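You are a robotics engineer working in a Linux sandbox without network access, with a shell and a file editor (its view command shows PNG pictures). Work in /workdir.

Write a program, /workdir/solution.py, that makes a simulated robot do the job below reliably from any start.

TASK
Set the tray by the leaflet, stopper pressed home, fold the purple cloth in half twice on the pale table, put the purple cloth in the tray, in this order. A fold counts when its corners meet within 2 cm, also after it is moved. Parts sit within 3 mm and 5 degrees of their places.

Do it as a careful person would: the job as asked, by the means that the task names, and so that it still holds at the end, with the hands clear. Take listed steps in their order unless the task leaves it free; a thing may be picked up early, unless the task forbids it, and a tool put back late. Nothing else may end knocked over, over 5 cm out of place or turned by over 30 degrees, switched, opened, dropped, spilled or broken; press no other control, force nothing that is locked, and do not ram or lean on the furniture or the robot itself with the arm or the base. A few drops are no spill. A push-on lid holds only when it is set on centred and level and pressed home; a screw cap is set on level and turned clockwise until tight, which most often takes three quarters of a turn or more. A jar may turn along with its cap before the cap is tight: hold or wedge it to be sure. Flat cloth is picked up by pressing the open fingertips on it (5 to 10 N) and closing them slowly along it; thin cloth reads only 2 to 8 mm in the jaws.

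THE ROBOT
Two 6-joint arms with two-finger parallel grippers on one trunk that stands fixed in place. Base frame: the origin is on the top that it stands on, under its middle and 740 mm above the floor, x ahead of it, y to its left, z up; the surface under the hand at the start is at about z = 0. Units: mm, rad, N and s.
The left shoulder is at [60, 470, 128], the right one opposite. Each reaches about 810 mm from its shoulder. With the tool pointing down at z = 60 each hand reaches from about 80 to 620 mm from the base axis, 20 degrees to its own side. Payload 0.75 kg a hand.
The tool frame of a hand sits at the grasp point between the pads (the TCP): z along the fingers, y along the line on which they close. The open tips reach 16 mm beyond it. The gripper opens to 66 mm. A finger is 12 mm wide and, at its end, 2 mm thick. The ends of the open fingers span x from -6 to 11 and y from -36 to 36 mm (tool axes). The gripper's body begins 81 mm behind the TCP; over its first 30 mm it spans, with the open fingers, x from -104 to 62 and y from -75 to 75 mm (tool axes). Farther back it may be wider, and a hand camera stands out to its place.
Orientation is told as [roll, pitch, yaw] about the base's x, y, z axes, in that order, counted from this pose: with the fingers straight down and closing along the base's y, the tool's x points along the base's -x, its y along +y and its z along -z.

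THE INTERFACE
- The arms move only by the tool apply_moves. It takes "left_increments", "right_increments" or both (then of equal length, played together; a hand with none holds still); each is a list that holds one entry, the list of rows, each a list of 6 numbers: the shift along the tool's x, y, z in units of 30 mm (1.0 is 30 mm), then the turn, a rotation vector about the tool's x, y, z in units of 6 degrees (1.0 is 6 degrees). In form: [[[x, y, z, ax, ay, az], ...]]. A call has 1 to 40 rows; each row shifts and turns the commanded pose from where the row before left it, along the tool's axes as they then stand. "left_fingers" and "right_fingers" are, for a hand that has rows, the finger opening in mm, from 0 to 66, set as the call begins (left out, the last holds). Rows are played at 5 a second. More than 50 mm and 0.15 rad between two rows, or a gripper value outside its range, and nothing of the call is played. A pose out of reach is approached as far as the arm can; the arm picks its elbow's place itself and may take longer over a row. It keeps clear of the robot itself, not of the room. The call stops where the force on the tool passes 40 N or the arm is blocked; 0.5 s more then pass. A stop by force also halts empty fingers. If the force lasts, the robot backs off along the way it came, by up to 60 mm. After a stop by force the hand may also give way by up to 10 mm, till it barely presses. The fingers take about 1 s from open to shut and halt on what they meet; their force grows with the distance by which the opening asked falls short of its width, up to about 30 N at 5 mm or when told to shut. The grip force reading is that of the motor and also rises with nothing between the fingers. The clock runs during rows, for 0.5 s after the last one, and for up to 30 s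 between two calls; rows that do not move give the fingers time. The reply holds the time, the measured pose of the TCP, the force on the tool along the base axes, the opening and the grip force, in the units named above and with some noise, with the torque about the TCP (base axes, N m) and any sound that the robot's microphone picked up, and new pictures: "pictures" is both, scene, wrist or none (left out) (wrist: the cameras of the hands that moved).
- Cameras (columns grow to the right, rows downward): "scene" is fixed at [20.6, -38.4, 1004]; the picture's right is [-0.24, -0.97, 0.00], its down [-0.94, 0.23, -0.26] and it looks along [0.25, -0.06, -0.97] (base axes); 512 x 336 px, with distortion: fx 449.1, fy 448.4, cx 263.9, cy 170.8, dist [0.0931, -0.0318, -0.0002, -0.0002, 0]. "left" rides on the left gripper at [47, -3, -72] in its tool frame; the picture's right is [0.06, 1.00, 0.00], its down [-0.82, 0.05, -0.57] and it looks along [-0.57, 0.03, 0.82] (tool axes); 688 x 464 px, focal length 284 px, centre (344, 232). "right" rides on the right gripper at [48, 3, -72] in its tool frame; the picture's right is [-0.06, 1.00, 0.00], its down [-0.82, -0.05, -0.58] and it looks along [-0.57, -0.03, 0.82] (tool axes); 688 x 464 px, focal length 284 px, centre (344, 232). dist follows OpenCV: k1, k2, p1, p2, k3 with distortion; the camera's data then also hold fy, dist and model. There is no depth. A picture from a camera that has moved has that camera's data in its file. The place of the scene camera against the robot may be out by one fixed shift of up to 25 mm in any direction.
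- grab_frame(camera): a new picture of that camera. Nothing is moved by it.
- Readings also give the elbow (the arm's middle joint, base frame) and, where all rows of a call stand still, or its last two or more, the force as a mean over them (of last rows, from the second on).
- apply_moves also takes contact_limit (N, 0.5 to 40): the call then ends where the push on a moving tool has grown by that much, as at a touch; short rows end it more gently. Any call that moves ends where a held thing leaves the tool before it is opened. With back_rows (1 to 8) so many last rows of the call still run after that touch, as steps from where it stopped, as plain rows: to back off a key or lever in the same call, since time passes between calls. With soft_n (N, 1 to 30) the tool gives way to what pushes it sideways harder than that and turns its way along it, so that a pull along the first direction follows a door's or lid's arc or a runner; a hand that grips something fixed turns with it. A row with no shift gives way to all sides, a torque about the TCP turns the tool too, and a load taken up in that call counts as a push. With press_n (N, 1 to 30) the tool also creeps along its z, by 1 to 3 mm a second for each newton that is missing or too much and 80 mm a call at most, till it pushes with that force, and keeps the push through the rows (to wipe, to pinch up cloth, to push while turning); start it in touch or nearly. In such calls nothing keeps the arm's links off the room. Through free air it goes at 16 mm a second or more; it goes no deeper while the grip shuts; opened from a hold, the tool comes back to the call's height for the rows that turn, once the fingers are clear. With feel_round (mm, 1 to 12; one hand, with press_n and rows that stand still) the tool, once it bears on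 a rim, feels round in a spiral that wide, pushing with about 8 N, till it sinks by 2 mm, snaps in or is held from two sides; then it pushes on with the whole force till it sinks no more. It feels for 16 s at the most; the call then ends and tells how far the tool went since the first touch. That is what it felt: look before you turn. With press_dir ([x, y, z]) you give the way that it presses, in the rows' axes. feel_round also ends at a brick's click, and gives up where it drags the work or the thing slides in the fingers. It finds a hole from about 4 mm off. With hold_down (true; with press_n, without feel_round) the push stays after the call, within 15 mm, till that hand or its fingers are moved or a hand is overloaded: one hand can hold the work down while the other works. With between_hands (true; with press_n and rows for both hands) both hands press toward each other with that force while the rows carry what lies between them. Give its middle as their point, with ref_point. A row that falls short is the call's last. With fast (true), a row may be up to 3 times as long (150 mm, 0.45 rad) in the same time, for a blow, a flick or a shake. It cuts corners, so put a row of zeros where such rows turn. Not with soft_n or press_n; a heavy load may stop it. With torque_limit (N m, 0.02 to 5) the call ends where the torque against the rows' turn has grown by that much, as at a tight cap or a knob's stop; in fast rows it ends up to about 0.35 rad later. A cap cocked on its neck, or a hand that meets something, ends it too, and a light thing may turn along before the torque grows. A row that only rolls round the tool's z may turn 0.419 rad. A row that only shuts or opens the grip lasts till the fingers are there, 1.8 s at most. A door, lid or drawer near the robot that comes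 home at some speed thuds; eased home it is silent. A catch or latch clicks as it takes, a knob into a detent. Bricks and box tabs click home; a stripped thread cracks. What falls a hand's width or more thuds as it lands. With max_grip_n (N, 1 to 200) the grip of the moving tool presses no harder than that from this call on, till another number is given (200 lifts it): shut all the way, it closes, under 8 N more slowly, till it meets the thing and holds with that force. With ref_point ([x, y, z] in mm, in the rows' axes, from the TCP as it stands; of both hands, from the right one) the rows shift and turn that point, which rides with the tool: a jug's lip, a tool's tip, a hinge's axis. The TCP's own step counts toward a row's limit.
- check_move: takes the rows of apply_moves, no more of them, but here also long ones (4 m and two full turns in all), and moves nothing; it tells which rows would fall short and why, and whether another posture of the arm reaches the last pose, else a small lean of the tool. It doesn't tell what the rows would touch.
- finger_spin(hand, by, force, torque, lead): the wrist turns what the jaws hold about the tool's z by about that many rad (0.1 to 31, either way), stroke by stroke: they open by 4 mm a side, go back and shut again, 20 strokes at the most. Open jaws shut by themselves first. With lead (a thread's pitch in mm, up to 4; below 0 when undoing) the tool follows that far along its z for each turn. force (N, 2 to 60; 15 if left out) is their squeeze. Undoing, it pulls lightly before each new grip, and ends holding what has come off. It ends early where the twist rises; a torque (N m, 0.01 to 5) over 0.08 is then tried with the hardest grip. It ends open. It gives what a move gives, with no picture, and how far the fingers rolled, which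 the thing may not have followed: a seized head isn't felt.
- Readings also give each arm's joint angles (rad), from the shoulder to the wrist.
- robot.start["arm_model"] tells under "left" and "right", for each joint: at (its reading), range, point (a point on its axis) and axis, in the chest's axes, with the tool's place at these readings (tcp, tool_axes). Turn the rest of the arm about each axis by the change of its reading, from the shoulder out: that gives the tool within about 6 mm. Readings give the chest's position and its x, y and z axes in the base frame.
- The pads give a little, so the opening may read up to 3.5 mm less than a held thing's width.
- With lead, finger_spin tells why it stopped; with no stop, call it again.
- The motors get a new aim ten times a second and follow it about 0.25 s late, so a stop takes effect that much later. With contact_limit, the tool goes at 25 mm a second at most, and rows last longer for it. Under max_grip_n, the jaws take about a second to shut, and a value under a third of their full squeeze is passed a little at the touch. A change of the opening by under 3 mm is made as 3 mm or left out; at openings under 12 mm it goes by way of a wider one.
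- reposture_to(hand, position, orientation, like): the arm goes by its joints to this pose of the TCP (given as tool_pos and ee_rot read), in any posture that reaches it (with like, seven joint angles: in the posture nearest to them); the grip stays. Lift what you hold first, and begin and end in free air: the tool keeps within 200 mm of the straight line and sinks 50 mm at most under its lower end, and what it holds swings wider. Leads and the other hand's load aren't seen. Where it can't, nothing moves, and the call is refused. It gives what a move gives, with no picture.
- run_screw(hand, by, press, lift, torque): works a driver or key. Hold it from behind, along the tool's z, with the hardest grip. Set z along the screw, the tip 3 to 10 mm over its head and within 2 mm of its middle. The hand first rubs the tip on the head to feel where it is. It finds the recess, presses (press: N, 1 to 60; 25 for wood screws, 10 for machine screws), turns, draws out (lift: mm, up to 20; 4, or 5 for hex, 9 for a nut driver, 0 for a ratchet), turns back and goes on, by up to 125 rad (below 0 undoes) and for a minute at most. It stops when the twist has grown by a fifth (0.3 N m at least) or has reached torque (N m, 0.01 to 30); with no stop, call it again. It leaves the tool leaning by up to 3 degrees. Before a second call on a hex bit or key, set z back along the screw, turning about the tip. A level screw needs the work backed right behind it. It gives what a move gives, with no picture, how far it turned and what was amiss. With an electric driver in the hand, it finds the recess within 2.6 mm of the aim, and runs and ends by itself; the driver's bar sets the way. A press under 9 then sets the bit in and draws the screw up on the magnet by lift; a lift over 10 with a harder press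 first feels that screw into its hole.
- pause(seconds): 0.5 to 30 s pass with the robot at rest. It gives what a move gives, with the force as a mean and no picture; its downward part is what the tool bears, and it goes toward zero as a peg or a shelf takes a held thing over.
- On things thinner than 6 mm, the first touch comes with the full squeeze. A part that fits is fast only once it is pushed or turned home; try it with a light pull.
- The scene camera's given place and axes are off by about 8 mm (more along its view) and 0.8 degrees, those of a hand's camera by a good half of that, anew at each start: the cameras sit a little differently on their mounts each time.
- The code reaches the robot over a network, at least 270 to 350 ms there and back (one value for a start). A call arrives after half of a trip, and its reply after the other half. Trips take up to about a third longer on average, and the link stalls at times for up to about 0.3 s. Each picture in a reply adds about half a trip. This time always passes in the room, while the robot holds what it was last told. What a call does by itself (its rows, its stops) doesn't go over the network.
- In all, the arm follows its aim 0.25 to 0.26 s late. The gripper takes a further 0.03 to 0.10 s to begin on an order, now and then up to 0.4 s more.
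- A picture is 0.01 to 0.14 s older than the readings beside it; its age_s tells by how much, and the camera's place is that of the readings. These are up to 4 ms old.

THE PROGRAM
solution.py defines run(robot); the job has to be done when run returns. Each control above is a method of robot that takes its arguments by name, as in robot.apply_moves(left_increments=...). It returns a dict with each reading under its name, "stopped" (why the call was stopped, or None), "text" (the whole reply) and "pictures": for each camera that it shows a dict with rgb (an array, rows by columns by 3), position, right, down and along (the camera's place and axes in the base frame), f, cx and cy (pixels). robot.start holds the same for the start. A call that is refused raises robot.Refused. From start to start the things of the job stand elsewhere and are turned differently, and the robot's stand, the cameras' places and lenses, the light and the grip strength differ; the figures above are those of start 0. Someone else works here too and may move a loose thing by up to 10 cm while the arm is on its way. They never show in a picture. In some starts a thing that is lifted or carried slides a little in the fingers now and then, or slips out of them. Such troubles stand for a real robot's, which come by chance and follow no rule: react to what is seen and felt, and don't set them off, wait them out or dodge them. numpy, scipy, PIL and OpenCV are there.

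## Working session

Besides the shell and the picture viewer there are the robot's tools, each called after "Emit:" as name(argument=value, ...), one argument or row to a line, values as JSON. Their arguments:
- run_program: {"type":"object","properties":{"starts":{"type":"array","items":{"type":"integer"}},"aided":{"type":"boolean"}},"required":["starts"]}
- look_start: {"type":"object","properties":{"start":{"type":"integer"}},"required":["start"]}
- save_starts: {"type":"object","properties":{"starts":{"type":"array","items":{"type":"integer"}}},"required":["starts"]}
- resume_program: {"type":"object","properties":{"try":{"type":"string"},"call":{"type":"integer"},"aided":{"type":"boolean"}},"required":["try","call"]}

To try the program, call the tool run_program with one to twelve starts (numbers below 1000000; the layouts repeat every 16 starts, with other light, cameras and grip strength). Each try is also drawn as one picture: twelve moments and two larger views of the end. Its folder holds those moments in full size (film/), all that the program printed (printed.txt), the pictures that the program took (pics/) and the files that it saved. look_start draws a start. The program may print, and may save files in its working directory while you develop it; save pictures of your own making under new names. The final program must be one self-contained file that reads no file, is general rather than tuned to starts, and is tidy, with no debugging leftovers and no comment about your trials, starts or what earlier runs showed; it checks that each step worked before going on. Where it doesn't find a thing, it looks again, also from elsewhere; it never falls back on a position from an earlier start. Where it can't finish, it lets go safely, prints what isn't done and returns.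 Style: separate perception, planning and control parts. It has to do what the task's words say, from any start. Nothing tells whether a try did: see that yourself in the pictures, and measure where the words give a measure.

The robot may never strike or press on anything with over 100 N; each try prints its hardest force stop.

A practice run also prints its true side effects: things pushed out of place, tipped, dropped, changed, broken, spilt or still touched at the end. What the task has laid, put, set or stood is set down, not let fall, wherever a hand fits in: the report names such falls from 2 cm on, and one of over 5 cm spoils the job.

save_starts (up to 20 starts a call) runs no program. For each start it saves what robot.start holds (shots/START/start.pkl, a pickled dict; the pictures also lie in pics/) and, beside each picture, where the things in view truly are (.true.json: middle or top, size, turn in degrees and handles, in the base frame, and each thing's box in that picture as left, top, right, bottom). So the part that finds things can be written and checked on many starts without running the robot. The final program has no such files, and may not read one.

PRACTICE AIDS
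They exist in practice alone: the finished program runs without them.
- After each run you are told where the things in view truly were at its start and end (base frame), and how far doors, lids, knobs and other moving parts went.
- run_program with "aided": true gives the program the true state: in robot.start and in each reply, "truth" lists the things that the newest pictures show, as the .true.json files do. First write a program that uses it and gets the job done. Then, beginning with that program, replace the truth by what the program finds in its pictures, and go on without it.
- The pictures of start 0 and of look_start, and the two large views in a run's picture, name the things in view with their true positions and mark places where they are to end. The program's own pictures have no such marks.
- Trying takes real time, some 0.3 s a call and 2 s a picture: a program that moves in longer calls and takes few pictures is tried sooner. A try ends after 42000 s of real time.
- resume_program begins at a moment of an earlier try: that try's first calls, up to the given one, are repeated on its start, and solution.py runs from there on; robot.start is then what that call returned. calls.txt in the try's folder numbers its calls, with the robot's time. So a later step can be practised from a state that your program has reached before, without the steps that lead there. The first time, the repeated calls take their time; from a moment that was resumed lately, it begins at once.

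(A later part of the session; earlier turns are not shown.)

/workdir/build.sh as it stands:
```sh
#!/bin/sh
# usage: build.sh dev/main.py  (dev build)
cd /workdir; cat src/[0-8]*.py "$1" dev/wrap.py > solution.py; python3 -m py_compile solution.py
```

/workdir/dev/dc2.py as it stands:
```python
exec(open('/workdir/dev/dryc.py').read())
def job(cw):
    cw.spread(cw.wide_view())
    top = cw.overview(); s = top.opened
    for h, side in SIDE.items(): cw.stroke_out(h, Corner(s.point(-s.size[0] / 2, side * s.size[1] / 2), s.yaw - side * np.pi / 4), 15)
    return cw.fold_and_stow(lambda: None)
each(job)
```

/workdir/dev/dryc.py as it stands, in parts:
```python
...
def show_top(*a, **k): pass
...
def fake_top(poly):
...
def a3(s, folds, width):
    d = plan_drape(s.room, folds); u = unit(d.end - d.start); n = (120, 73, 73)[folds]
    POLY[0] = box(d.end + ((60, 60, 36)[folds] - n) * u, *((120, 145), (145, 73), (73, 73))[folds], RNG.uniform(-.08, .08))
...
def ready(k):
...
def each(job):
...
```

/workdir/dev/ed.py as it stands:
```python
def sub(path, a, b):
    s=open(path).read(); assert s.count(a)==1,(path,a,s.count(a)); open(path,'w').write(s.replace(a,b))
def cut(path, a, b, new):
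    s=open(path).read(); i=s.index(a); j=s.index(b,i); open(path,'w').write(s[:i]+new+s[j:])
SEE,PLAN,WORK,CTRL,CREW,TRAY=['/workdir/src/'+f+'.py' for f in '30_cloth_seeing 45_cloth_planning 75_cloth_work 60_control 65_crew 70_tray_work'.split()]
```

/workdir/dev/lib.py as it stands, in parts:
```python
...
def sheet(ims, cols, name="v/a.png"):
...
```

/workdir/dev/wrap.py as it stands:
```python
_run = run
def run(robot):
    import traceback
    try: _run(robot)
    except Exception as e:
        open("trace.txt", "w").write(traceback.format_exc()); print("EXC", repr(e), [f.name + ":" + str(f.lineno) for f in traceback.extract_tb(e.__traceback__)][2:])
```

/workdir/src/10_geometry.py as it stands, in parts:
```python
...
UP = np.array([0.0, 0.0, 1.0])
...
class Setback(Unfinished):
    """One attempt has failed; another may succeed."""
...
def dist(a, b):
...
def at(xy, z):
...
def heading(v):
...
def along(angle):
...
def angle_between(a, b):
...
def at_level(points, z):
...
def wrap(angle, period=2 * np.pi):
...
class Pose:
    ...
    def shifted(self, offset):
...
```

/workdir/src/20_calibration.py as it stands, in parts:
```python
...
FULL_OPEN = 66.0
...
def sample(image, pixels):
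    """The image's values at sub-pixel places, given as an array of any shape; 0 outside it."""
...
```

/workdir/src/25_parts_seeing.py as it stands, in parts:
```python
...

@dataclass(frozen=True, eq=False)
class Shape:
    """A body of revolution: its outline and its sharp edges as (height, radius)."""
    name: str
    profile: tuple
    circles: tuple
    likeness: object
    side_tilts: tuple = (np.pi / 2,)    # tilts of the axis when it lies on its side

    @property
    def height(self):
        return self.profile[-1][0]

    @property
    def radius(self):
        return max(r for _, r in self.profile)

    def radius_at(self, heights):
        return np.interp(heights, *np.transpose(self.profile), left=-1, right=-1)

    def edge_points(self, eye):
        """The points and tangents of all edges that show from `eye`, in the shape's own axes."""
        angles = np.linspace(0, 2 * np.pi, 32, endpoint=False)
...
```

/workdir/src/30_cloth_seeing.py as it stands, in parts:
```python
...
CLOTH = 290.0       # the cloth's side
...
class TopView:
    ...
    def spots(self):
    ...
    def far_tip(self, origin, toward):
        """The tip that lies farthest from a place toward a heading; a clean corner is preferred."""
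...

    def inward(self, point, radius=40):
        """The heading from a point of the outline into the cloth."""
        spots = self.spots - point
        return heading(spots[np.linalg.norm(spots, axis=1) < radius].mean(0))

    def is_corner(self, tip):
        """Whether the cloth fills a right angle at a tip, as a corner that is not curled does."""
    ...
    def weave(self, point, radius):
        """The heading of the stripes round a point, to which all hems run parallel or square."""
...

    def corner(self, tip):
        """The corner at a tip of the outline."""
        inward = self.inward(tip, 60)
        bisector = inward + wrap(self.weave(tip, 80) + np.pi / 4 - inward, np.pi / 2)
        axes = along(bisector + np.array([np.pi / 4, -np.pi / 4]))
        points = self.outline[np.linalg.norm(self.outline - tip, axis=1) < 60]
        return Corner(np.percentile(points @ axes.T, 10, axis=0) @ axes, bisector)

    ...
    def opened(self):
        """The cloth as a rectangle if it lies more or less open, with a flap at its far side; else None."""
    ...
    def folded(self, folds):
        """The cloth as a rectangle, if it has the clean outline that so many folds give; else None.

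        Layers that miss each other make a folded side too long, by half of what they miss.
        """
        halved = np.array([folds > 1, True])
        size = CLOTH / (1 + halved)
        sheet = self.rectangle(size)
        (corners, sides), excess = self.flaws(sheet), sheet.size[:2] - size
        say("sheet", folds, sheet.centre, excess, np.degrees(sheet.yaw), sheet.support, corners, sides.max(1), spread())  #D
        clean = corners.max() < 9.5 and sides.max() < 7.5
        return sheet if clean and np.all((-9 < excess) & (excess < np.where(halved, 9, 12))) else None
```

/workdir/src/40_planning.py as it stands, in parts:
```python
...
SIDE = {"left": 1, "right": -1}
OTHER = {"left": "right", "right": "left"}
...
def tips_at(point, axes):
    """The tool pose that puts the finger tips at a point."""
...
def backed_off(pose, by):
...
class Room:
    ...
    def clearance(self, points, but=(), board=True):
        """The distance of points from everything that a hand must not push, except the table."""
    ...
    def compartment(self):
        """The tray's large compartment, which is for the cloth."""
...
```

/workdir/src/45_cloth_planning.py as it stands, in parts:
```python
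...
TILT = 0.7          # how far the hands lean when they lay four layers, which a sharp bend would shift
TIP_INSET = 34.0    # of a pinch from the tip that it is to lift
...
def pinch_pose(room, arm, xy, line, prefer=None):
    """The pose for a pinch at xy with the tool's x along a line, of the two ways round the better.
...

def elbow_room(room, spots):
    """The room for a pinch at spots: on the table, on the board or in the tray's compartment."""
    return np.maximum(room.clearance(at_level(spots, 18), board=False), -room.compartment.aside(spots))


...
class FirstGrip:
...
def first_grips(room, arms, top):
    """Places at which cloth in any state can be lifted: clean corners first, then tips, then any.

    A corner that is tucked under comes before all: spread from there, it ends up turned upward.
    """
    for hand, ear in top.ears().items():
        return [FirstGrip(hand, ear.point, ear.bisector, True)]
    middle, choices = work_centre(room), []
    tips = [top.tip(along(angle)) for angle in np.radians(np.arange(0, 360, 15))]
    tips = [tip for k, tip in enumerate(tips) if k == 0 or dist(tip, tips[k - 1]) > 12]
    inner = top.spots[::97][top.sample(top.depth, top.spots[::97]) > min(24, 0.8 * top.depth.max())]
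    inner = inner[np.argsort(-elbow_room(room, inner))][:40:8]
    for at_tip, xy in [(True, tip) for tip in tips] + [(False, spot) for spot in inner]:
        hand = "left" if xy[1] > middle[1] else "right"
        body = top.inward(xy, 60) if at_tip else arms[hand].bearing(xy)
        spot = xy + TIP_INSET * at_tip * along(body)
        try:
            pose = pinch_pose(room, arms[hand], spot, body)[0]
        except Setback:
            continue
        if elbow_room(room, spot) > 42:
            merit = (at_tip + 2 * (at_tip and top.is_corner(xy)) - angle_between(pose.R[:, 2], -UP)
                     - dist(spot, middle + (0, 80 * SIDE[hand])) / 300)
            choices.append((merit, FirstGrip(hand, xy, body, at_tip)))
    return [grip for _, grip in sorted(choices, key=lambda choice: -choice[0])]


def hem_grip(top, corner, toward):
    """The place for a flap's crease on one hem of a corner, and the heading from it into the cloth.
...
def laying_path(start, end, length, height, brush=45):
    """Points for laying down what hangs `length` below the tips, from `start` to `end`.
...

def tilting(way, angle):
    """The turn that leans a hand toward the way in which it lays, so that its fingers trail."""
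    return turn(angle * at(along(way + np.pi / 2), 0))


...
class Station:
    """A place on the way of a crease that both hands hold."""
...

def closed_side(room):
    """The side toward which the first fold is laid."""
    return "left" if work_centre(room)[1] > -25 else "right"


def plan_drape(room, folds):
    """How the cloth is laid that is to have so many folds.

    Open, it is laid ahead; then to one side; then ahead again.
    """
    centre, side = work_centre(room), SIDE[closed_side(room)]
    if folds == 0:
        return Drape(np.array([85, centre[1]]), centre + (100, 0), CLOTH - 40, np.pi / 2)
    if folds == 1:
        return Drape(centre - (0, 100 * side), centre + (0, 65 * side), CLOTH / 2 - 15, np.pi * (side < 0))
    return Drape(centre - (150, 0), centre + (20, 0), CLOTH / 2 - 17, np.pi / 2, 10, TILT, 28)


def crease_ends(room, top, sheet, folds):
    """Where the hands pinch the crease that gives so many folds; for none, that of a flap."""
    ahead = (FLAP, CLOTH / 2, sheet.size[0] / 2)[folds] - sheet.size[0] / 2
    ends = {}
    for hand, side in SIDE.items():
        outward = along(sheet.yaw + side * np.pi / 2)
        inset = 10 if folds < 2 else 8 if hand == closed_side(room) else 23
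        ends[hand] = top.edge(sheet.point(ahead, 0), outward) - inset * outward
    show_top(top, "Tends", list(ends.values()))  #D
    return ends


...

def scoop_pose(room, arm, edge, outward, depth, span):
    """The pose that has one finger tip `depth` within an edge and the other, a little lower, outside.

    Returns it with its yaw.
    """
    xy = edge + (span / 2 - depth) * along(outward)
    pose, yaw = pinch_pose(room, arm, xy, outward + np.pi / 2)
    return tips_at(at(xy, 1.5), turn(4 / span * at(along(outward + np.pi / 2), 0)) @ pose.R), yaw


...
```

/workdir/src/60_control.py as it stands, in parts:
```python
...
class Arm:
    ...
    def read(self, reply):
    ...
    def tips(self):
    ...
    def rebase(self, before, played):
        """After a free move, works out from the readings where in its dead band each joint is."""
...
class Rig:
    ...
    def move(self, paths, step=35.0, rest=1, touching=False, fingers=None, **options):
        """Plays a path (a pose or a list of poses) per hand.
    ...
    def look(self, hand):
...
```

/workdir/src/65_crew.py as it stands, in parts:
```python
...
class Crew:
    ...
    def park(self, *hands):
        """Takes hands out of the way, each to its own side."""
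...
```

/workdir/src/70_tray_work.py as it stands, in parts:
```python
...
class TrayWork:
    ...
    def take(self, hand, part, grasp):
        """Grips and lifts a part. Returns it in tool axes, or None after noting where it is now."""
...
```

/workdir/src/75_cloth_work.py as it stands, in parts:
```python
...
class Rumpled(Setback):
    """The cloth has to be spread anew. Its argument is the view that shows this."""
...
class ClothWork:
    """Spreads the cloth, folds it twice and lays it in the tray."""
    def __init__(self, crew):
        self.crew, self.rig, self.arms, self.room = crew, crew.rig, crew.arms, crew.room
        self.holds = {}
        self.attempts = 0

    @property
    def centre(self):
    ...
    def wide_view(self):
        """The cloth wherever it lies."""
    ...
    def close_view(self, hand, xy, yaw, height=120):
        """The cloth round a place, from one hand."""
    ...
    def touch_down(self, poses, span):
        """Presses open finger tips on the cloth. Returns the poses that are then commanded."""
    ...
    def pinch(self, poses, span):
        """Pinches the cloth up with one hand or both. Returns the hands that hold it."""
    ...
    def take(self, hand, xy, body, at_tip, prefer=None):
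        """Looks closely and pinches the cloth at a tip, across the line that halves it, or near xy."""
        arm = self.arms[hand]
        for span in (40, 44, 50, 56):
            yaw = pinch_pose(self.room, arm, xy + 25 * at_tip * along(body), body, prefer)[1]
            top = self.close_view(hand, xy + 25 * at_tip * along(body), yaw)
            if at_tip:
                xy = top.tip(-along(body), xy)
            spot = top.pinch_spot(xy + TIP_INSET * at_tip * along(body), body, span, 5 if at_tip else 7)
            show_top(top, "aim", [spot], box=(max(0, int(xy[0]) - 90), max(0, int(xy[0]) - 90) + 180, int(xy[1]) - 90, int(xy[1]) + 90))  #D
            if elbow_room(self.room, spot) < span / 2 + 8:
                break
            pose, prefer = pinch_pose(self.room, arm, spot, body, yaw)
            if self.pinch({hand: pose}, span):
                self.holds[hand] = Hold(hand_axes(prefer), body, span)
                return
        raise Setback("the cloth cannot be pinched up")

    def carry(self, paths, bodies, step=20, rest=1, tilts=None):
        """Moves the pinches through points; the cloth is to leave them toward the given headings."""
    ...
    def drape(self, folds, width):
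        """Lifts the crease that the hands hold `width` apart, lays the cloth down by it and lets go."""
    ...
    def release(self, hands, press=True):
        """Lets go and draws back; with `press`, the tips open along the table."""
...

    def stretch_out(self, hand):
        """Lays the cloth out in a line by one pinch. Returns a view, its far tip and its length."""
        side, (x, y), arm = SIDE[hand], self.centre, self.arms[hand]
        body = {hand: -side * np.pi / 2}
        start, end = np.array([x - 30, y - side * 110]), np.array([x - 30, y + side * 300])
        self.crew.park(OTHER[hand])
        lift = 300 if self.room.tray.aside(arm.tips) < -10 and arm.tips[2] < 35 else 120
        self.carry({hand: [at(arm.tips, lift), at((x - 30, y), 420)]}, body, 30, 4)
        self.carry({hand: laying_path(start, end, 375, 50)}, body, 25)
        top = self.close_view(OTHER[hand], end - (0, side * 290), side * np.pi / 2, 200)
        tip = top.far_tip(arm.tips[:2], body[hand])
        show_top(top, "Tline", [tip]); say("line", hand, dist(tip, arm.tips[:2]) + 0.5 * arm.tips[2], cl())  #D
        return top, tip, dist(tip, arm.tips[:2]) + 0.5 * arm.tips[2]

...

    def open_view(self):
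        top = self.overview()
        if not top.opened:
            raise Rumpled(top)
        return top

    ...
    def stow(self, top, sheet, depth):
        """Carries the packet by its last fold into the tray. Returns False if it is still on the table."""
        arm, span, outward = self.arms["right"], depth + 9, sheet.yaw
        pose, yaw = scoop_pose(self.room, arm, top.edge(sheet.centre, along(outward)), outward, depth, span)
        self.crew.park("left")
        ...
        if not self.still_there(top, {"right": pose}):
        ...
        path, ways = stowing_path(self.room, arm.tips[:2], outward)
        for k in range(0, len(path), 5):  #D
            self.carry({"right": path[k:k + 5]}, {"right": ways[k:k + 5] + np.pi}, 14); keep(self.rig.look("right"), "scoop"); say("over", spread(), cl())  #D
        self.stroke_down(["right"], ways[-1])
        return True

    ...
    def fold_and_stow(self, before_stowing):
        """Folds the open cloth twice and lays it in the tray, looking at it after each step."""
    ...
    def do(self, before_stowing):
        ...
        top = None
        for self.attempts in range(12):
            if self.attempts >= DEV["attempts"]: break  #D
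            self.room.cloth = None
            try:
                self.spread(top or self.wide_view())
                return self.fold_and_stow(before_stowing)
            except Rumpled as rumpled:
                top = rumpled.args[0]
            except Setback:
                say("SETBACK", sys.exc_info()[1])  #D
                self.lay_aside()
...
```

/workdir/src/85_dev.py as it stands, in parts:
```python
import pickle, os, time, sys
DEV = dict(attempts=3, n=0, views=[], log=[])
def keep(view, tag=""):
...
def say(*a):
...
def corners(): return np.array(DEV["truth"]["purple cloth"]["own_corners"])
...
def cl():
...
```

View /workdir/v/a.png

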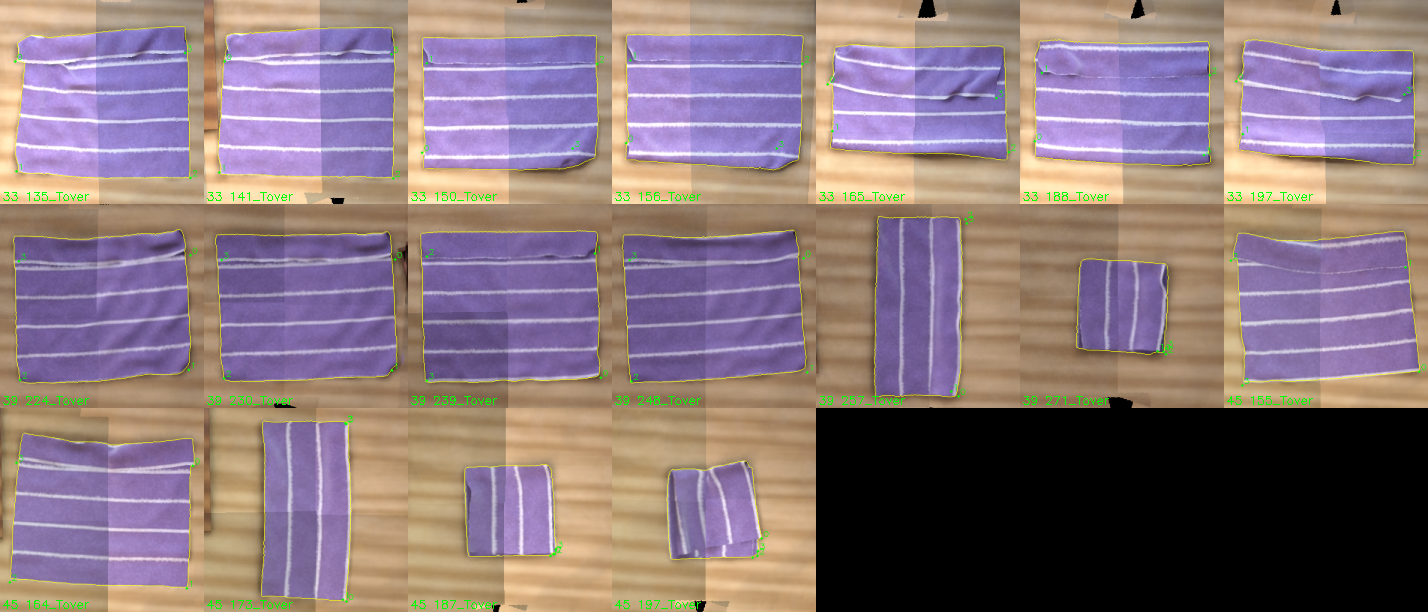

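```bash
cd /workdir && cat > /tmp/e1.py <<'E'
exec(open('dev/ed.py').read())
# perception
sub(SEE,'''    def inward(self, point, radius=40):''','''    def flank(self, root, tip):
        """Where cloth that is stretched between two corners bulges most, and the heading into it."""
        way = heading(tip - root)
        ahead, aside = along(way + np.array([0, np.pi / 2])) @ (self.outline - tip).T
        widest = np.argmax(np.abs(aside) - np.abs(ahead + 180))
        return self.outline[widest], way - np.sign(aside[widest]) * np.pi / 2

    def inward(self, point, radius=40):''')
sub(SEE,'''    def corner(self, tip):''','''    def is_striped_along(self, way, point, radius):
        return abs(wrap(self.weave(point, radius) - way, np.pi)) < np.pi / 4

    def corner(self, tip):''')
sub(SEE,'''        clean = corners.max() < 9.5 and sides.max() < 7.5
        return sheet if clean and np.all((-9 < excess) & (excess < np.where(halved, 9, 12))) else None''',
'''        clean = corners.max() < 8 and sides.max() < 5.5 and sheet.support > 0.8
        return sheet if clean and np.all((-9 < excess) & (excess < np.where(halved, 8, 12))) else None''')
# planning
cut(PLAN,'def elbow_room(','@dataclass\nclass FirstGrip','''def finger_room(room, xy, line, span):
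    """The room round both open tips of a pinch: on the table, on the board or in the compartment."""
    feet = xy + np.outer((-0.5, 0, 0.5), span * along(line + np.pi / 2))
    return np.maximum(room.clearance(at_level(feet, 18), board=False), -room.compartment.aside(feet)).min()


''')
cut(PLAN,'    inner = top.spots[::97]','    return [grip for _, grip','''    inner = top.spots[top.sample(top.depth, top.spots) > min(22, 0.8 * top.depth.max())]
    places = [(tip, top.inward(tip, 60), True) for tip in tips]
    places += [(spot, room.tray.yaw + quarter * np.pi / 2, False)
               for spot in inner[::len(inner) // 40 + 1] for quarter in (0, 1)]
    for xy, body, at_tip in places:
        hand = "left" if xy[1] > middle[1] else "right"
        spot = xy + TIP_INSET * at_tip * along(body)
        gap = finger_room(room, spot, body, 44)
        if gap < 12 + 8 * at_tip:
            continue
        try:
            pose = pinch_pose(room, arms[hand], spot, body)[0]
        except Setback:
            continue
        merit = (at_tip + 2 * (at_tip and top.is_corner(xy)) - angle_between(pose.R[:, 2], -UP)
                 - dist(spot, middle + (0, 80 * SIDE[hand])) / 300 + min(gap, 30) / 20)
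        choices.append((merit, FirstGrip(hand, xy, body, at_tip)))
''')
sub(PLAN,'''def tilting(way, angle):''','''def sweeping_path(start, end, length, height):
    """Like a laying path, but arched, so that a curled hem is dragged open from its first touch on."""
    drops = np.array([0, 0.06, 0.14, 0.24, 0.4, 0.6, 0.8, 1])
    return [at(start, length + 30)] + [at(end + (1 - drop) ** 2.6 * (start - end), length + drop * (height - length))
                                       for drop in drops]


def tilting(way, angle):''')
cut(PLAN,'@dataclass\nclass Drape','def closed_side','''@dataclass
class Drape:
    """Both hands lift a crease by its ends, and lay what hangs from it down along a path."""
    path: list
    across: float
    tilt: float = 0.0

    @property
    def way(self):
        return heading((self.path[-1] - self.path[0])[:2])

    def stations(self, middle, across):
        """The stations on the way up from where the crease lies, and those on the way down."""
        lays = self.path[1:] + [self.path[-1] + at(18 * along(self.way), -2)]
        lifts = [at(middle, 70), *np.linspace(at(middle, self.path[0][2] + 15), self.path[0], 7)]
        headings = across + np.linspace(-1 / 6, 1, 8).clip(0) * wrap(self.across - across)
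        return ([Station(point, turned, np.eye(3)) for point, turned in zip(lifts, headings)],
                [Station(point, self.across, tilting(self.way, self.tilt * (k > 0)))
                 for k, point in enumerate(lays)])


''')
cut(PLAN,'    if folds == 0:\n        return Drape','def crease_ends','''    if folds == 0:
        return Drape(sweeping_path(np.array([85, centre[1]]), centre + (100, 0), CLOTH - 42, 8), np.pi / 2)
    if folds == 1:
        path = laying_path(centre - (0, 100 * side), centre + (0, 65 * side), CLOTH / 2 - 15, 8)
        return Drape(path, np.pi * (side < 0))
    return Drape(laying_path(centre - (150, 0), centre + (20, 0), CLOTH / 2 - 17, 12, 28), np.pi / 2, TILT)


''')
sub(PLAN,'''def scoop_pose(''','''def straddle(axes, pin, outward, opening, rise):
    """The pose with one finger tip at `pin` and the other `opening` farther out and `rise` higher."""
    slope = tilting(outward, -rise / opening)
    return tips_at(pin + slope @ at(opening / 2 * along(outward), 0), slope @ axes)


def scoop_pose(''')
# control
sub(WORK,'if elbow_room(self.room, spot) < span / 2 + 8:','if finger_room(self.room, spot, body, span) < 10:')
cut(WORK,'    def stretch_out(','    def open_view(','''    def stretch_out(self, hand, hang=375):
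        """Lays the cloth out in a line by one pinch. Returns a view, its far tip and its length."""
        side, (x, y), arm = SIDE[hand], self.centre, self.arms[hand]
        body = {hand: -side * np.pi / 2}
        start, end = np.array([x - 30, y - side * 110]), np.array([x - 30, y + side * (hang - 75)])
        self.crew.park(OTHER[hand])
        lift = 300 if self.room.tray.aside(arm.tips) < -10 and arm.tips[2] < 35 else 120
        self.carry({hand: [at(arm.tips, lift), at((x - 30, y), hang + 45)]}, body, 30, 4)
        self.carry({hand: laying_path(start, end, hang, 50)}, body, 25)
        top = self.close_view(OTHER[hand], np.array([x - 30, y + side * 10]), side * np.pi / 2, 200)
        tip = top.far_tip(arm.tips[:2], body[hand])
        length = dist(tip, arm.tips[:2]) + 0.5 * arm.tips[2]
        show_top(top, "Tline", [tip]); say("line", hand, length, cl())  #D
        if side * tip[1] > 55 and length < min(hang - 60, 290):
            return self.stretch_out(hand, max(length + 30, 200))
        return top, tip, length

    def change_over(self, holder, taker, tip, body):
        """One hand lets go, and the same or the other takes the cloth by a tip. Returns the latter."""
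        self.release([holder], False)
        self.crew.park(OTHER[taker])
        self.take(taker, tip, body, True)
        return taker

    def lay_diagonal(self, hand):
        """Lays down the cloth that is held near two opposite corners, and frees one hand.

        Returns a view and the tip that the cloth trails, which is a corner between those two.
        """
        other, side, (x, y) = OTHER[hand], SIDE[hand], self.centre
        half = dist(self.arms[hand].tips, self.arms[other].tips) / 2
        lanes, bodies = {hand: y + side * half, other: y - side * half}, {hand: -side * 1.9, other: side * 2.4}
        self.carry({name: [at((x, lane), 260)] for name, lane in lanes.items()}, bodies, 25, 4)
        self.carry({name: laying_path(np.array([115, lanes[name]]), np.array([x + 130, lanes[name]]), 210, height)
                    for name, height in ((hand, 20), (other, 42))}, bodies)
        self.release([hand], False)
        top = self.close_view(hand, np.array([x - 70, y + side * 15]), -side * 0.6, 200)
        return top, top.tip((-1, 0))

    def spread(self, top):
        """Goes hand over hand until it holds a crease along the stripes, and lays the cloth open by it.

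        The cloth hangs broad along only one of its diagonals; along the other, its tip doubles up.
        """
        grips = first_grips(self.room, self.arms, top)
        if not grips:
            raise Setback("the cloth lies where the fingers cannot take it")
        first = grips[self.misses % len(grips)]
        hand, self.misses = first.hand, self.misses + 1
        show_top(top, "Tfirst", [first.xy]); say("SPREAD", self.misses, hand, first.xy, first.at_tip, len(grips), cl())  #D
        self.crew.park(OTHER[hand])
        self.take(hand, first.xy, first.body, first.at_tip)
        for _ in range(12):
            other = OTHER[hand]
            top, tip, length = self.stretch_out(hand)
            self.misses = 0
            grip = length > 315 and hem_grip(top, top.corner(tip), 0.0)
            if length > 315 and not grip:
                say("flank")  #D
                self.change_over(hand, hand, *top.flank(self.arms[hand].tips[:2], tip))
            elif not (grip and top.is_striped_along(grip[1], tip, 80)):
                hand = self.change_over(hand, other, tip, top.inward(tip, 60))
            else:
                self.take(other, *grip, False, grip[1])
                top, tip = self.lay_diagonal(hand)
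                corner = top.corner(tip)
                grip = hem_grip(top, corner, SIDE[hand] * np.pi / 2)
                show_top(top, "Tpair", [corner.point]); say("pair", dist(corner.point, self.arms[other].tips[:2]), cl())  #D
                if grip and 245 < dist(corner.point, self.arms[other].tips[:2]) < 310:
                    self.take(hand, *grip, False, grip[1])
                    return self.drape(0, CLOTH - 26)
                self.change_over(other, hand, tip, corner.bisector)
        raise Setback("no two corners of the cloth can be found")

    def stroke_out(self, hand, corner, gap):
        """Flattens a corner that is turned up: one finger pins the cloth, the other sweeps over it."""
        arm, outward = self.arms[hand], corner.bisector + np.pi
        pin = at(corner.point - (gap + 40) * along(outward), 0)
        axes = pinch_pose(self.room, arm, pin[:2], outward + np.pi / 2)[0].R
        poses = {opening: straddle(axes, pin, outward, opening, 3) for opening in (18, 30, 42, 54, FULL_OPEN)}
        push = self.touch_down({hand: poses[18]}, 18)[hand].p - poses.pop(18).p
        for opening, pose in poses.items():
            self.rig.move({hand: pose.shifted(push)}, fingers={hand: opening}, touching=True)
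            say("stroke", self.arms[hand].opening, self.arms[hand].tips - at(corner.point, 0), self.arms[hand].force)  #D
        self.rig.move({hand: backed_off(arm.pose, 30)}, step=15, touching=True)
        arm.rebase(None, None)
        keep(self.rig.look(hand), "stroked"); say("stroked", cl())  #D

''')
sub(WORK,'''        if not top.opened:
            raise Rumpled(top)''','''        if not (top.opened and top.is_striped_along(np.pi / 2, top.opened.centre, 150)):
            raise Rumpled(top)''')
sub(WORK,'''    def open_view(self):
''','''    def open_view(self):
        """An overview of the cloth lying open. It folds well only if the first fold runs along the stripes."""
''')
sub(WORK,'        self.attempts = 0\n','        self.misses = 0\n')
sub(WORK,'''        for self.attempts in range(12):
            if self.attempts >= DEV["attempts"]: break  #D
''','''        for _ in range(24):
            if DEV["clock"] > DEV["until"]: break  #D
''')
sub(WORK,'''                return self.fold_and_stow(before_stowing)
''','''                self.fold_and_stow(before_stowing)
                say("DONE", spread())  #D
                if DEV["clock"] < DEV["again"]: top = None; continue  #D
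                return
''')
sub(WORK,'''        for k in range(0, len(path), 5):  #D
            self.carry({"right": path[k:k + 5]}, {"right": ways[k:k + 5] + np.pi}, 14); keep(self.rig.look("right"), "scoop"); say("over", spread(), cl())  #D
''','''        self.carry({"right": path}, {"right": ways + np.pi}, 14)
        keep(self.rig.look("right"), "scoop"); say("over", spread(), cl())  #D
''')
sub('src/85_dev.py','attempts=3','until=1900, again=1500')
E
python3 /tmp/e1.py; grep -n "elbow_room\|\.attempts" src/*.py dev/dryc.py; sed -i 's/d = plan_drape(s.room, folds); u = unit(d.end - d.start)/d = plan_drape(s.room, folds); d.end = d.path[-1][:2]; u = along(d.way)/; s/^_TV.weave = .*/_TV.weave = lambda s, p, r: (np.pi \/ 2 if r > 100 else RNG.choice([1, -1]) * np.pi \/ 4) + RNG.uniform(-.05, .05)/' dev/dryc.py
cat > dev/dc3.py <<'E'
exec(open('/workdir/dev/dryc.py').read())
def job(cw):
    g = first_grips(cw.room, cw.arms, cw.wide_view())[0]; h = g.hand; cw.take(h, g.xy, g.body, g.at_tip)
    for k in range(2):
        for s in (1, -1):
            top, tip, L = cw.stretch_out(h); p, b = top.flank(cw.arms[h].tips[:2], tip + (s * 10, 0)); cw.change_over(h, h, p, b)
        cw.stretch_out(h, 200); top, tip, L = cw.stretch_out(h); h = cw.change_over(h, OTHER[h], tip, top.inward(tip, 60))
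each(job)
E
(python3 dev/dc2.py "range(16)" q > /tmp/o2.txt 2>&1 &); python3 dev/dc3.py "range(16)" q 2>&1 | cut -c1-260; sleep 45; cut -c1-260 /tmp/o2.txt
```

```text
0 ok None [275. -35.] 1338 [23, 28] []
1 ok None [275.  -5.] 1325 [23, 28] []
2 ok None [275.  -5.] 1328 [23, 28] []
3 ok None [275. -10.] 1324 [23, 28] []
4 ok None [275. -50.] 1317 [23, 37] []
5 ok None [275. -55.] 1332 [23, 28] []
6 ok None [275.   5.] 1325 [23, 30] []
7 ok None [275.  20.] 1325 [23, 42] []
8 ok None [275.   0.] 1338 [23, 28] []
9 EXC Setback('the hands would meet') ['take:2407', 'pinch:2386', 'touch_down:2356', 'move:1799', '_keep_apart:1763']
10 ok None [275. -10.] 1331 [23, 28] []
11 ok None [275.  10.] 1326 [23, 28] []
12 ok None [275. -60.] 1317 [19, 28] [['take', 'close_view', 'look', 'travel', ('right', 'tray', array([ 325., -198.,  144.]))]]
13 ok None [275.   0.] 1339 [23, 28] []
14 ok None [270.6 -10. ] 1339 [23, 28] []
15 ok None [275. -10.] 1331 [23, 28] []
```

```bash
cd /workdir && cut -c1-260 /tmp/o2.txt; cat > /tmp/d.py <<'E'
import sys
s=open('/workdir/dev/dc3.py').read().replace('each(job)','')
exec(s)
crew=ready(9); cw=ClothWork(crew)
try: job(cw)
except Setback: traceback.print_exc(limit=3); print([(a.tips,a.pose.yaw) for a in crew.arms.values()], first_grips(cw.room, cw.arms, fake_top(POLY[0]))[0])
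E
python3 /tmp/d.py "[9]" q 2>&1 | tail
```

```text
0 ok None [275. -35.] 2008 [20, 1] [['fold', 'drape', 'carry', ('left', 'pole', array([141.,  65., 138.]))], ['stow', 'stroke_down', ('right', 'tray', array([ 314., -404.,   13.]))]]
1 ok None [275.  -5.] 2018 [22, 9] []
2 ok None [275.  -5.] 2519 [22, 9] []
3 ok None [275. -10.] 2016 [23, 9] []
4 ok None [275. -50.] 2754 [23, 9] []
5 ok None [275. -55.] 2010 [23, 10] []
6 ok None [275.   5.] 2141 [22, 11] []
7 ok None [275.  20.] 2016 [21, 9] [['fold', 'drape', 'carry', ('right', 'pole', array([142., -80., 138.]))]]
8 ok None [275.   0.] 2398 [22, 10] []
9 ok None [275.  20.] 2403 [21, 9] [['fold', 'drape', 'carry', ('right', 'pole', array([141., -80., 138.]))]]
10 ok None [275. -10.] 2265 [22, 9] []
11 ok None [275.  10.] 2145 [22, 10] []
12 ok None [275. -60.] 2022 [22, 9] []
13 ok None [275.   0.] 2021 [21, 9] [['fold', 'drape', 'carry', ('right', 'pole', array([142., -78., 123.]))]]
14 ok None [270.6 -10. ] 2138 [23, 4] [['stow', 'stroke_down', ('right', 'tray', array([ 308., -391.,   16.]))]]
15 ok None [275. -10.] 2015 [22, 9] []
Traceback (most recent call last):
  File "/tmp/d.py", line 5, in <module>
    try: job(cw)
         ~~~^^^^
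  File "<string>", line 3, in job
  File "<string>", line 2407, in take
x.Setback: the hands would meet
[(array([324.7, 138.1, 144.4]), 0.35723185306255445), (array([303.6,  -1.8, 120.3]), 1.0193497374247773)] FirstGrip(hand='right', xy=array([303.5,  -2.2]), body=1.0193483375013277, at_tip=True)
```

```bash
cd /workdir && python3 dev/dry.py "range(16)" none 2>&1 | cut -c1-160 | tail -18; ./build.sh src/90_main.py
```

```text
  move cloth
  ok rows 1078 t 11
== layout 8
  ok rows 974 t 9
== layout 9
  ok rows 1099 t 10
== layout 10
  ok rows 1088 t 10
== layout 11
  ok rows 993 t 8
== layout 12
  ok rows 965 t 9
== layout 13
  ok rows 904 t 8
== layout 14
  ok rows 899 t 6
== layout 15
  ok rows 1249 t 30
```

Emit:
run_program(
  starts=[38,46,64,66,67,69,72,75],
  aided=true,
)

```text
start 38: the program ran to its end; ended at 2456 s after 799 calls; force stops 0; side effects: none; picture: runs/059_start38/film.png
truly, at the start (base frame, mm): compress tray middle [289.0, -338.0, 11.0], turned -94.0 degrees; teal flask middle [332.0, 104.0, 36.0], turned 133.0 degrees; dipping bowl middle [149.0, 269.0, 25.0], turned 61.0 degrees; cork stopper middle [290.0, 248.0, 21.0], turned -93.0 degrees; purple cloth middle [324.0, -19.0, 17.0], its own corners [[377.0, -7.0, 3.0], [376.0, -104.0, 1.0], [297.0, 26.0, 27.0], [298.0, 79.0, 4.0]], 25% lying open; pale table top [285.0, -60.0, 0.0], turned -90.0 degrees; tray top [293.0, -294.0, 8.0], turned -94.0 degrees; small board middle [280.0, 248.0, 10.0], turned -93.0 degrees; leaflet middle [578.0, -62.0, 133.0], turned -89.0 degrees; yellow t-shirt middle [273.0, 445.0, 35.0], its own corners (two of the hem, then the upper outer ends) [[212.0, 443.0, 2.0], [270.0, 448.0, 1.0], [307.0, 352.0, 1.0], [230.0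, 516.0, 1.0]], the middle of its top edge [357.0, 431.0, 2.0], 19% lying open
truly, at the end (base frame, mm): compress tray middle [290.0, -338.0, 11.0], turned -94.0 degrees; teal flask middle [334.0, -443.0, 44.0], turned 90.0 degrees; dipping bowl middle [238.0, -436.0, 29.0], turned -43.0 degrees; cork stopper middle [334.0, -443.0, 81.0], turned -180.0 degrees; purple cloth middle [243.0, 99.0, 19.0], its own corners [[293.0, -17.0, 9.0], [248.0, 159.0, 7.0], [237.0, 150.0, 1.0], [257.0, 136.0, 1.0]], 20% lying open; pale table top [285.0, -60.0, 0.0], turned -90.0 degrees; tray top [294.0, -293.0, 8.0], turned -94.0 degrees; yellow t-shirt middle [273.0, 445.0, 35.0], its own corners (two of the hem, then the upper outer ends) [[212.0, 443.0, 2.0], [270.0, 448.0, 1.0], [307.0, 352.0, 1.0], [230.0, 516.0, 1.0]], the middle of its top edge [357.0, 431.0, 2.0], 19% lying open; small board middle [279.0, 249.0, 10.0], turned -93.0 degrees
Not done: folding the cloth and putting it in the tray (the cloth is not folded twice and in the tray).

start 46: the program ran to its end; ended at 2070 s after 725 calls; force stops 0; side effects: none; picture: runs/059_start46/film.png
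truly, at the start (base frame, mm): compress tray middle [312.0, -353.0, 11.0], turned -91.0 degrees; teal flask middle [415.0, 35.0, 36.0], turned -99.0 degrees; dipping bowl middle [291.0, 94.0, 21.0], turned -151.0 degrees; cork stopper middle [315.0, 234.0, 21.0], turned -88.0 degrees; purple cloth middle [311.0, -47.0, 20.0], its own corners [[336.0, -8.0, 2.0], [360.0, -130.0, 1.0], [275.0, -9.0, 20.0], [278.0, 51.0, 1.0]], 25% lying open; pale table top [285.0, -60.0, 0.0], turned -90.0 degrees; tray top [313.0, -308.0, 8.0], turned -91.0 degrees; leaflet middle [558.0, -69.0, 133.0], turned -93.0 degrees; small board middle [305.0, 233.0, 10.0], turned -88.0 degrees
truly, at the end (base frame, mm): compress tray middle [312.0, -353.0, 11.0], turned -91.0 degrees; teal flask middle [362.0, -457.0, 44.0], turned -143.0 degrees; dipping bowl middle [265.0, -455.0, 29.0], turned -152.0 degrees; cork stopper middle [362.0, -457.0, 81.0], turned -134.0 degrees; purple cloth middle [326.0, -7.0, 4.0], its own corners [[382.0, -157.0, 18.0], [229.0, -117.0, 1.0], [198.0, 144.0, 1.0], [403.0, 122.0, 2.0]], 75% lying open; pale table top [285.0, -60.0, 0.0], turned -90.0 degrees; tray top [313.0, -308.0, 8.0], turned -91.0 degrees; small board middle [305.0, 234.0, 10.0], turned -89.0 degrees
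Not done: folding the cloth and putting it in the tray (the cloth is not folded twice and in the tray).

start 64: the program ran to its end; ended at 1949 s after 669 calls; force stops 0; side effects: none; picture: runs/059_start64/film.png
truly, at the start (base frame, mm): compress tray middle [320.0, -365.0, 11.0], turned -94.0 degrees; teal flask middle [435.0, 15.0, 36.0], turned 173.0 degrees; dipping bowl middle [394.0, 180.0, 25.0], turned 92.0 degrees; cork stopper middle [317.0, 234.0, 21.0], turned -66.0 degrees; purple cloth middle [379.0, -25.0, 21.0], its own corners [[407.0, 13.0, 3.0], [388.0, -100.0, 1.0], [336.0, 37.0, 21.0], [369.0, 97.0, 2.0]], 22% lying open; pale table top [335.0, -60.0, 0.0], turned -90.0 degrees; tray top [324.0, -320.0, 8.0], turned -94.0 degrees; small board middle [308.0, 230.0, 10.0], turned -66.0 degrees; leaflet middle [593.0, -53.0, 133.0], turned -95.0 degrees; yellow t-shirt middle [324.0, 445.0, 35.0], its own corners (two of the hem, then the upper outer ends) [[263.0, 443.0, 2.0], [320.0, 448.0, 1.0], [357.0, 352.0, 1.0], [280.0, 516.0, 1.0]], the middle of its top edge [407.0, 431.0, 2.0], 19% lying open
truly, at the end (base frame, mm): compress tray middle [321.0, -365.0, 11.0], turned -94.0 degrees; teal flask middle [366.0, -471.0, 44.0], turned 128.0 degrees; dipping bowl middle [269.0, -464.0, 29.0], turned 2.0 degrees; cork stopper middle [366.0, -471.0, 81.0], turned -169.0 degrees; purple cloth middle [255.0, -187.0, 18.0], its own corners [[211.0, -174.0, 2.0], [253.0, -368.0, 13.0], [253.0, -132.0, 1.0], [273.0, -101.0, 1.0]], 33% lying open; pale table top [335.0, -60.0, 0.0], turned -90.0 degrees; tray top [324.0, -320.0, 8.0], turned -94.0 degrees; yellow t-shirt middle [324.0, 445.0, 35.0], its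 own corners (two of the hem, then the upper outer ends) [[263.0, 443.0, 2.0], [320.0, 448.0, 1.0], [357.0, 352.0, 1.0], [280.0, 516.0, 1.0]], the middle of its top edge [407.0, 431.0, 2.0], 19% lying open; small board middle [308.0, 230.0, 10.0], turned -66.0 degrees
Not done: folding the cloth and putting it in the tray (the cloth is not folded twice and in the tray).

start 66: the program ran to its end; ended at 2174 s after 768 calls; force stops 0; side effects: none; picture: runs/059_start66/film.png
truly, at the start (base frame, mm): compress tray middle [313.0, -362.0, 11.0], turned -87.0 degrees; teal flask middle [424.0, -4.0, 36.0], turned 23.0 degrees; dipping bowl middle [205.0, 243.0, 29.0], turned -119.0 degrees; cork stopper middle [318.0, 243.0, 21.0], turned -94.0 degrees; purple cloth middle [326.0, -6.0, 20.0], its own corners [[344.0, 39.0, 3.0], [346.0, -89.0, 1.0], [331.0, 1.0, 36.0], [296.0, 84.0, 1.0]], 26% lying open; pale table top [335.0, -60.0, 0.0], turned -90.0 degrees; tray top [311.0, -317.0, 8.0], turned -87.0 degrees; small board middle [308.0, 243.0, 10.0], turned -94.0 degrees; leaflet middle [615.0, -70.0, 133.0], turned -93.0 degrees; yellow t-shirt middle [324.0, 445.0, 35.0], its own corners (two of the hem, then the upper outer ends) [[263.0, 443.0, 2.0], [320.0, 448.0, 1.0], [357.0, 352.0, 1.0], [280.0, 516.0, 1.0]], the middle of its top edge [407.0, 431.0, 2.0], 19% lying open
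truly, at the end (base frame, mm): compress tray middle [313.0, -362.0, 11.0], turned -87.0 degrees; teal flask middle [370.0, -461.0, 44.0], turned 9.0 degrees; dipping bowl middle [272.0, -466.0, 29.0], turned 153.0 degrees; cork stopper middle [370.0, -461.0, 81.0], turned 163.0 degrees; purple cloth middle [339.0, 4.0, 5.0], its own corners [[249.0, 169.0, 10.0], [347.0, 101.0, 29.0], [375.0, -151.0, 2.0], [209.0, -115.0, 1.0]], 66% lying open; pale table top [335.0, -60.0, 0.0], turned -90.0 degrees; tray top [311.0, -317.0, 8.0], turned -87.0 degrees; yellow t-shirt middle [324.0, 445.0, 35.0], its own corners (two of the hem, then the upper outer ends) [[263.0, 443.0, 2.0], [320.0, 448.0, 1.0], [357.0, 352.0, 1.0], [280.0, 516.0, 1.0]], the middle of its top edge [407.0, 431.0, 2.0], 19% lying open; small board middle [308.0, 243.0, 10.0], turned -94.0 degrees
Not done: folding the cloth and putting it in the tray (the cloth is not folded twice and in the tray).

start 67: the program ran to its end; ended at 1606 s after 589 calls; force stops 0; side effects: none; picture: runs/059_start67/film.png
truly, at the start (base frame, mm): compress tray middle [347.0, -368.0, 11.0], turned -87.0 degrees; teal flask middle [365.0, 183.0, 44.0], turned 147.0 degrees; dipping bowl middle [443.0, 32.0, 21.0], turned 80.0 degrees; cork stopper middle [338.0, 238.0, 21.0], turned -93.0 degrees; purple cloth middle [350.0, 4.0, 19.0], its own corners [[378.0, 50.0, 1.0], [365.0, -74.0, 1.0], [311.0, 62.0, 22.0], [327.0, 128.0, 2.0]], 23% lying open; pale table top [335.0, -60.0, 0.0], turned -90.0 degrees; tray top [344.0, -323.0, 8.0], turned -87.0 degrees; small board middle [328.0, 239.0, 10.0], turned -93.0 degrees; leaflet middle [616.0, -51.0, 133.0], turned -92.0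 degrees; yellow t-shirt middle [323.0, 445.0, 35.0], its own corners (two of the hem, then the upper outer ends) [[262.0, 443.0, 2.0], [320.0, 448.0, 1.0], [357.0, 352.0, 1.0], [280.0, 516.0, 1.0]], the middle of its top edge [407.0, 431.0, 2.0], 19% lying open
truly, at the end (base frame, mm): compress tray middle [347.0, -368.0, 11.0], turned -87.0 degrees; teal flask middle [405.0, -466.0, 44.0], turned 44.0 degrees; dipping bowl middle [308.0, -472.0, 29.0], turned 81.0 degrees; cork stopper middle [405.0, -466.0, 81.0], turned 165.0 degrees; purple cloth middle [229.0, 95.0, 15.0], its own corners [[223.0, 11.0, 1.0], [244.0, 192.0, 9.0], [198.0, 146.0, 8.0], [217.0, 13.0, 21.0]], 30% lying open; pale table top [335.0, -60.0, 0.0], turned -90.0 degrees; tray top [344.0, -323.0, 8.0], turned -87.0 degrees; small board middle [328.0, 240.0, 10.0], turned -93.0 degrees; yellow t-shirt middle [323.0, 445.0, 35.0], its own corners (two of the hem, then the upper outer ends) [[262.0, 443.0, 2.0], [320.0, 448.0, 1.0], [357.0, 352.0, 1.0], [280.0, 516.0, 1.0]], the middle of its top edge [407.0, 431.0, 2.0], 19% lying open; leaflet middle [616.0, -51.0, 133.0], turned -92.0 degrees
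Not done: folding the cloth and putting it in the tray (the cloth is not folded twice and in the tray).
The hands could not be parked (the hands would meet).

start 69: the program ran to its end; ended at 1935 s after 448 calls; force stops 1, the hardest at 40 N; side effects: none; picture: runs/059_start69/film.png
truly, at the start (base frame, mm): compress tray middle [355.0, -409.0, 11.0], turned -110.0 degrees; teal flask middle [234.0, 309.0, 18.0], turned -9.0 degrees; dipping bowl middle [447.0, -65.0, 21.0], turned -150.0 degrees; cork stopper middle [306.0, 185.0, 21.0], turned -99.0 degrees; purple cloth middle [298.0, -55.0, 18.0], its own corners [[336.0, -20.0, 2.0], [343.0, -150.0, 1.0], [275.0, 8.0, 34.0], [270.0, 65.0, 4.0]], 24% lying open; pale table top [335.0, -110.0, 0.0], turned -90.0 degrees; tray top [370.0, -367.0, 8.0], turned -110.0 degrees; small board middle [296.0, 187.0, 10.0], turned -99.0 degrees; leaflet middle [620.0, -110.0, 133.0], turned -90.0 degrees; yellow t-shirt middle [323.0, 395.0, 34.0], its own corners (two of the hem, then the upper outer ends) [[263.0, 393.0, 2.0], [320.0, 398.0, 1.0], [357.0, 302.0, 1.0], [280.0, 466.0, 1.0]], the middle of its top edge [407.0, 381.0, 2.0], 19% lying open
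truly, at the end (base frame, mm): compress tray middle [357.0, -410.0, 11.0], turned -110.0 degrees; teal flask middle [313.0, -525.0, 26.0], turned 90.0 degrees; dipping bowl middle [447.0, -65.0, 21.0], turned -150.0 degrees; cork stopper middle [306.0, 185.0, 21.0], turned -99.0 degrees; purple cloth middle [298.0, -55.0, 17.0], its own corners [[336.0, -20.0, 2.0], [343.0, -150.0, 1.0], [266.0, 12.0, 25.0], [270.0, 65.0, 4.0]], 25% lying open; pale table top [335.0, -110.0, 0.0], turned -90.0 degrees; tray top [372.0, -367.0, 8.0], turned -110.0 degrees; yellow t-shirt middle [323.0, 395.0, 34.0], its own corners (two of the hem, then the upper outer ends) [[263.0, 393.0, 2.0], [320.0, 398.0, 1.0], [357.0, 302.0, 1.0], [280.0, 466.0, 1.0]], the middle of its top edge [407.0, 381.0, 2.0], 19% lying open; small board middle [296.0, 187.0, 10.0], turned -99.0 degrees
Not done: setting the tray and folding the cloth and putting it in the tray (the flask is not in its place).

start 72: the program ran to its end; ended at 1972 s after 737 calls; force stops 1, the hardest at 55 N; side effects: none; picture: runs/059_start72/film.png
truly, at the start (base frame, mm): compress tray middle [332.0, -377.0, 11.0], turned -99.0 degrees; teal flask middle [454.0, -149.0, 36.0], turned -117.0 degrees; dipping bowl middle [176.0, 245.0, 21.0], turned 144.0 degrees; cork stopper middle [359.0, 259.0, 21.0], turned -89.0 degrees; purple cloth middle [405.0, -44.0, 20.0], its own corners [[431.0, 1.0, 3.0], [444.0, -118.0, 1.0], [374.0, 3.0, 26.0], [368.0, 70.0, 3.0]], 24% lying open; pale table top [335.0, -60.0, 0.0], turned -90.0 degrees; tray top [339.0, -332.0, 8.0], turned -99.0 degrees; small board middle [349.0, 259.0, 10.0], turned -89.0 degrees; leaflet middle [614.0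, -38.0, 133.0], turned -94.0 degrees; yellow t-shirt middle [323.0, 445.0, 35.0], its own corners (two of the hem, then the upper outer ends) [[262.0, 443.0, 2.0], [320.0, 448.0, 1.0], [357.0, 352.0, 1.0], [280.0, 516.0, 1.0]], the middle of its top edge [407.0, 431.0, 2.0], 19% lying open
truly, at the end (base frame, mm): compress tray middle [337.0, -379.0, 11.0], turned -98.0 degrees; teal flask middle [375.0, -487.0, 44.0], turned 63.0 degrees; dipping bowl middle [279.0, -474.0, 29.0], turned 90.0 degrees; cork stopper middle [375.0, -487.0, 81.0], turned 167.0 degrees; purple cloth middle [334.0, 19.0, 2.0], its own corners [[394.0, -135.0, 3.0], [185.0, -100.0, 7.0], [222.0, 182.0, 8.0], [417.0, 149.0, 3.0]], 81% lying open; pale table top [335.0, -60.0, 0.0], turned -90.0 degrees; tray top [344.0, -335.0, 8.0], turned -98.0 degrees; yellow t-shirt middle [323.0, 445.0, 35.0], its own corners (two of the hem, then the upper outer ends) [[262.0, 443.0, 2.0], [320.0, 448.0, 1.0], [357.0, 352.0, 1.0], [280.0, 516.0, 1.0]], the middle of its top edge [407.0, 431.0, 2.0], 19% lying open; small board middle [347.0, 260.0, 10.0], turned -89.0 degrees
Not done: folding the cloth and putting it in the tray (the cloth is not folded twice and in the tray).

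start 75: the program ran to its end; ended at 1807 s after 667 calls; force stops 0; side effects: none; picture: runs/059_start75/film.png
truly, at the start (base frame, mm): compress tray middle [328.0, -339.0, 11.0], turned -98.0 degrees; teal flask middle [430.0, 79.0, 36.0], turned -140.0 degrees; dipping bowl middle [225.0, 319.0, 29.0], turned -139.0 degrees; cork stopper middle [318.0, 284.0, 21.0], turned -85.0 degrees; purple cloth middle [321.0, 78.0, 18.0], its own corners [[363.0, 110.0, 1.0], [337.0, -11.0, 1.0], [326.0, 122.0, 30.0], [320.0, 204.0, 3.0]], 24% lying open; pale table top [335.0, -10.0, 0.0], turned -90.0 degrees; tray top [334.0, -294.0, 8.0], turned -98.0 degrees; small board middle [308.0, 284.0, 10.0], turned -85.0 degrees; leaflet middle [611.0, -11.0, 133.0], turned -89.0 degrees; yellow t-shirt middle [323.0, 495.0, 35.0], its own corners (two of the hem, then the upper outer ends) [[262.0, 493.0, 2.0], [320.0, 498.0, 1.0], [357.0, 402.0, 1.0], [280.0, 566.0, 1.0]], the middle of its top edge [407.0, 481.0, 2.0], 19% lying open
truly, at the end (base frame, mm): compress tray middle [329.0, -340.0, 11.0], turned -98.0 degrees; teal flask middle [367.0, -448.0, 44.0], turned 113.0 degrees; dipping bowl middle [271.0, -435.0, 29.0], turned 114.0 degrees; cork stopper middle [367.0, -448.0, 81.0], turned 161.0 degrees; purple cloth middle [251.0, 86.0, 19.0], its own corners [[205.0, 40.0, 1.0], [267.0, -8.0, 14.0], [227.0, -22.0, 7.0], [234.0, 114.0, 16.0]], 22% lying open; pale table top [335.0, -10.0, 0.0], turned -90.0 degrees; tray top [335.0, -296.0, 8.0], turned -98.0 degrees; small board middle [307.0, 284.0, 10.0], turned -85.0 degrees; yellow t-shirt middle [323.0, 495.0, 35.0], its own corners (two of the hem, then the upper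 outer ends) [[262.0, 493.0, 2.0], [320.0, 498.0, 1.0], [357.0, 402.0, 1.0], [280.0, 566.0, 1.0]], the middle of its top edge [407.0, 481.0, 2.0], 19% lying open; leaflet middle [611.0, -11.0, 133.0], turned -89.0 degrees
Not done: folding the cloth and putting it in the tray (the hands would meet).
The hands could not be parked (the hands would meet).
```

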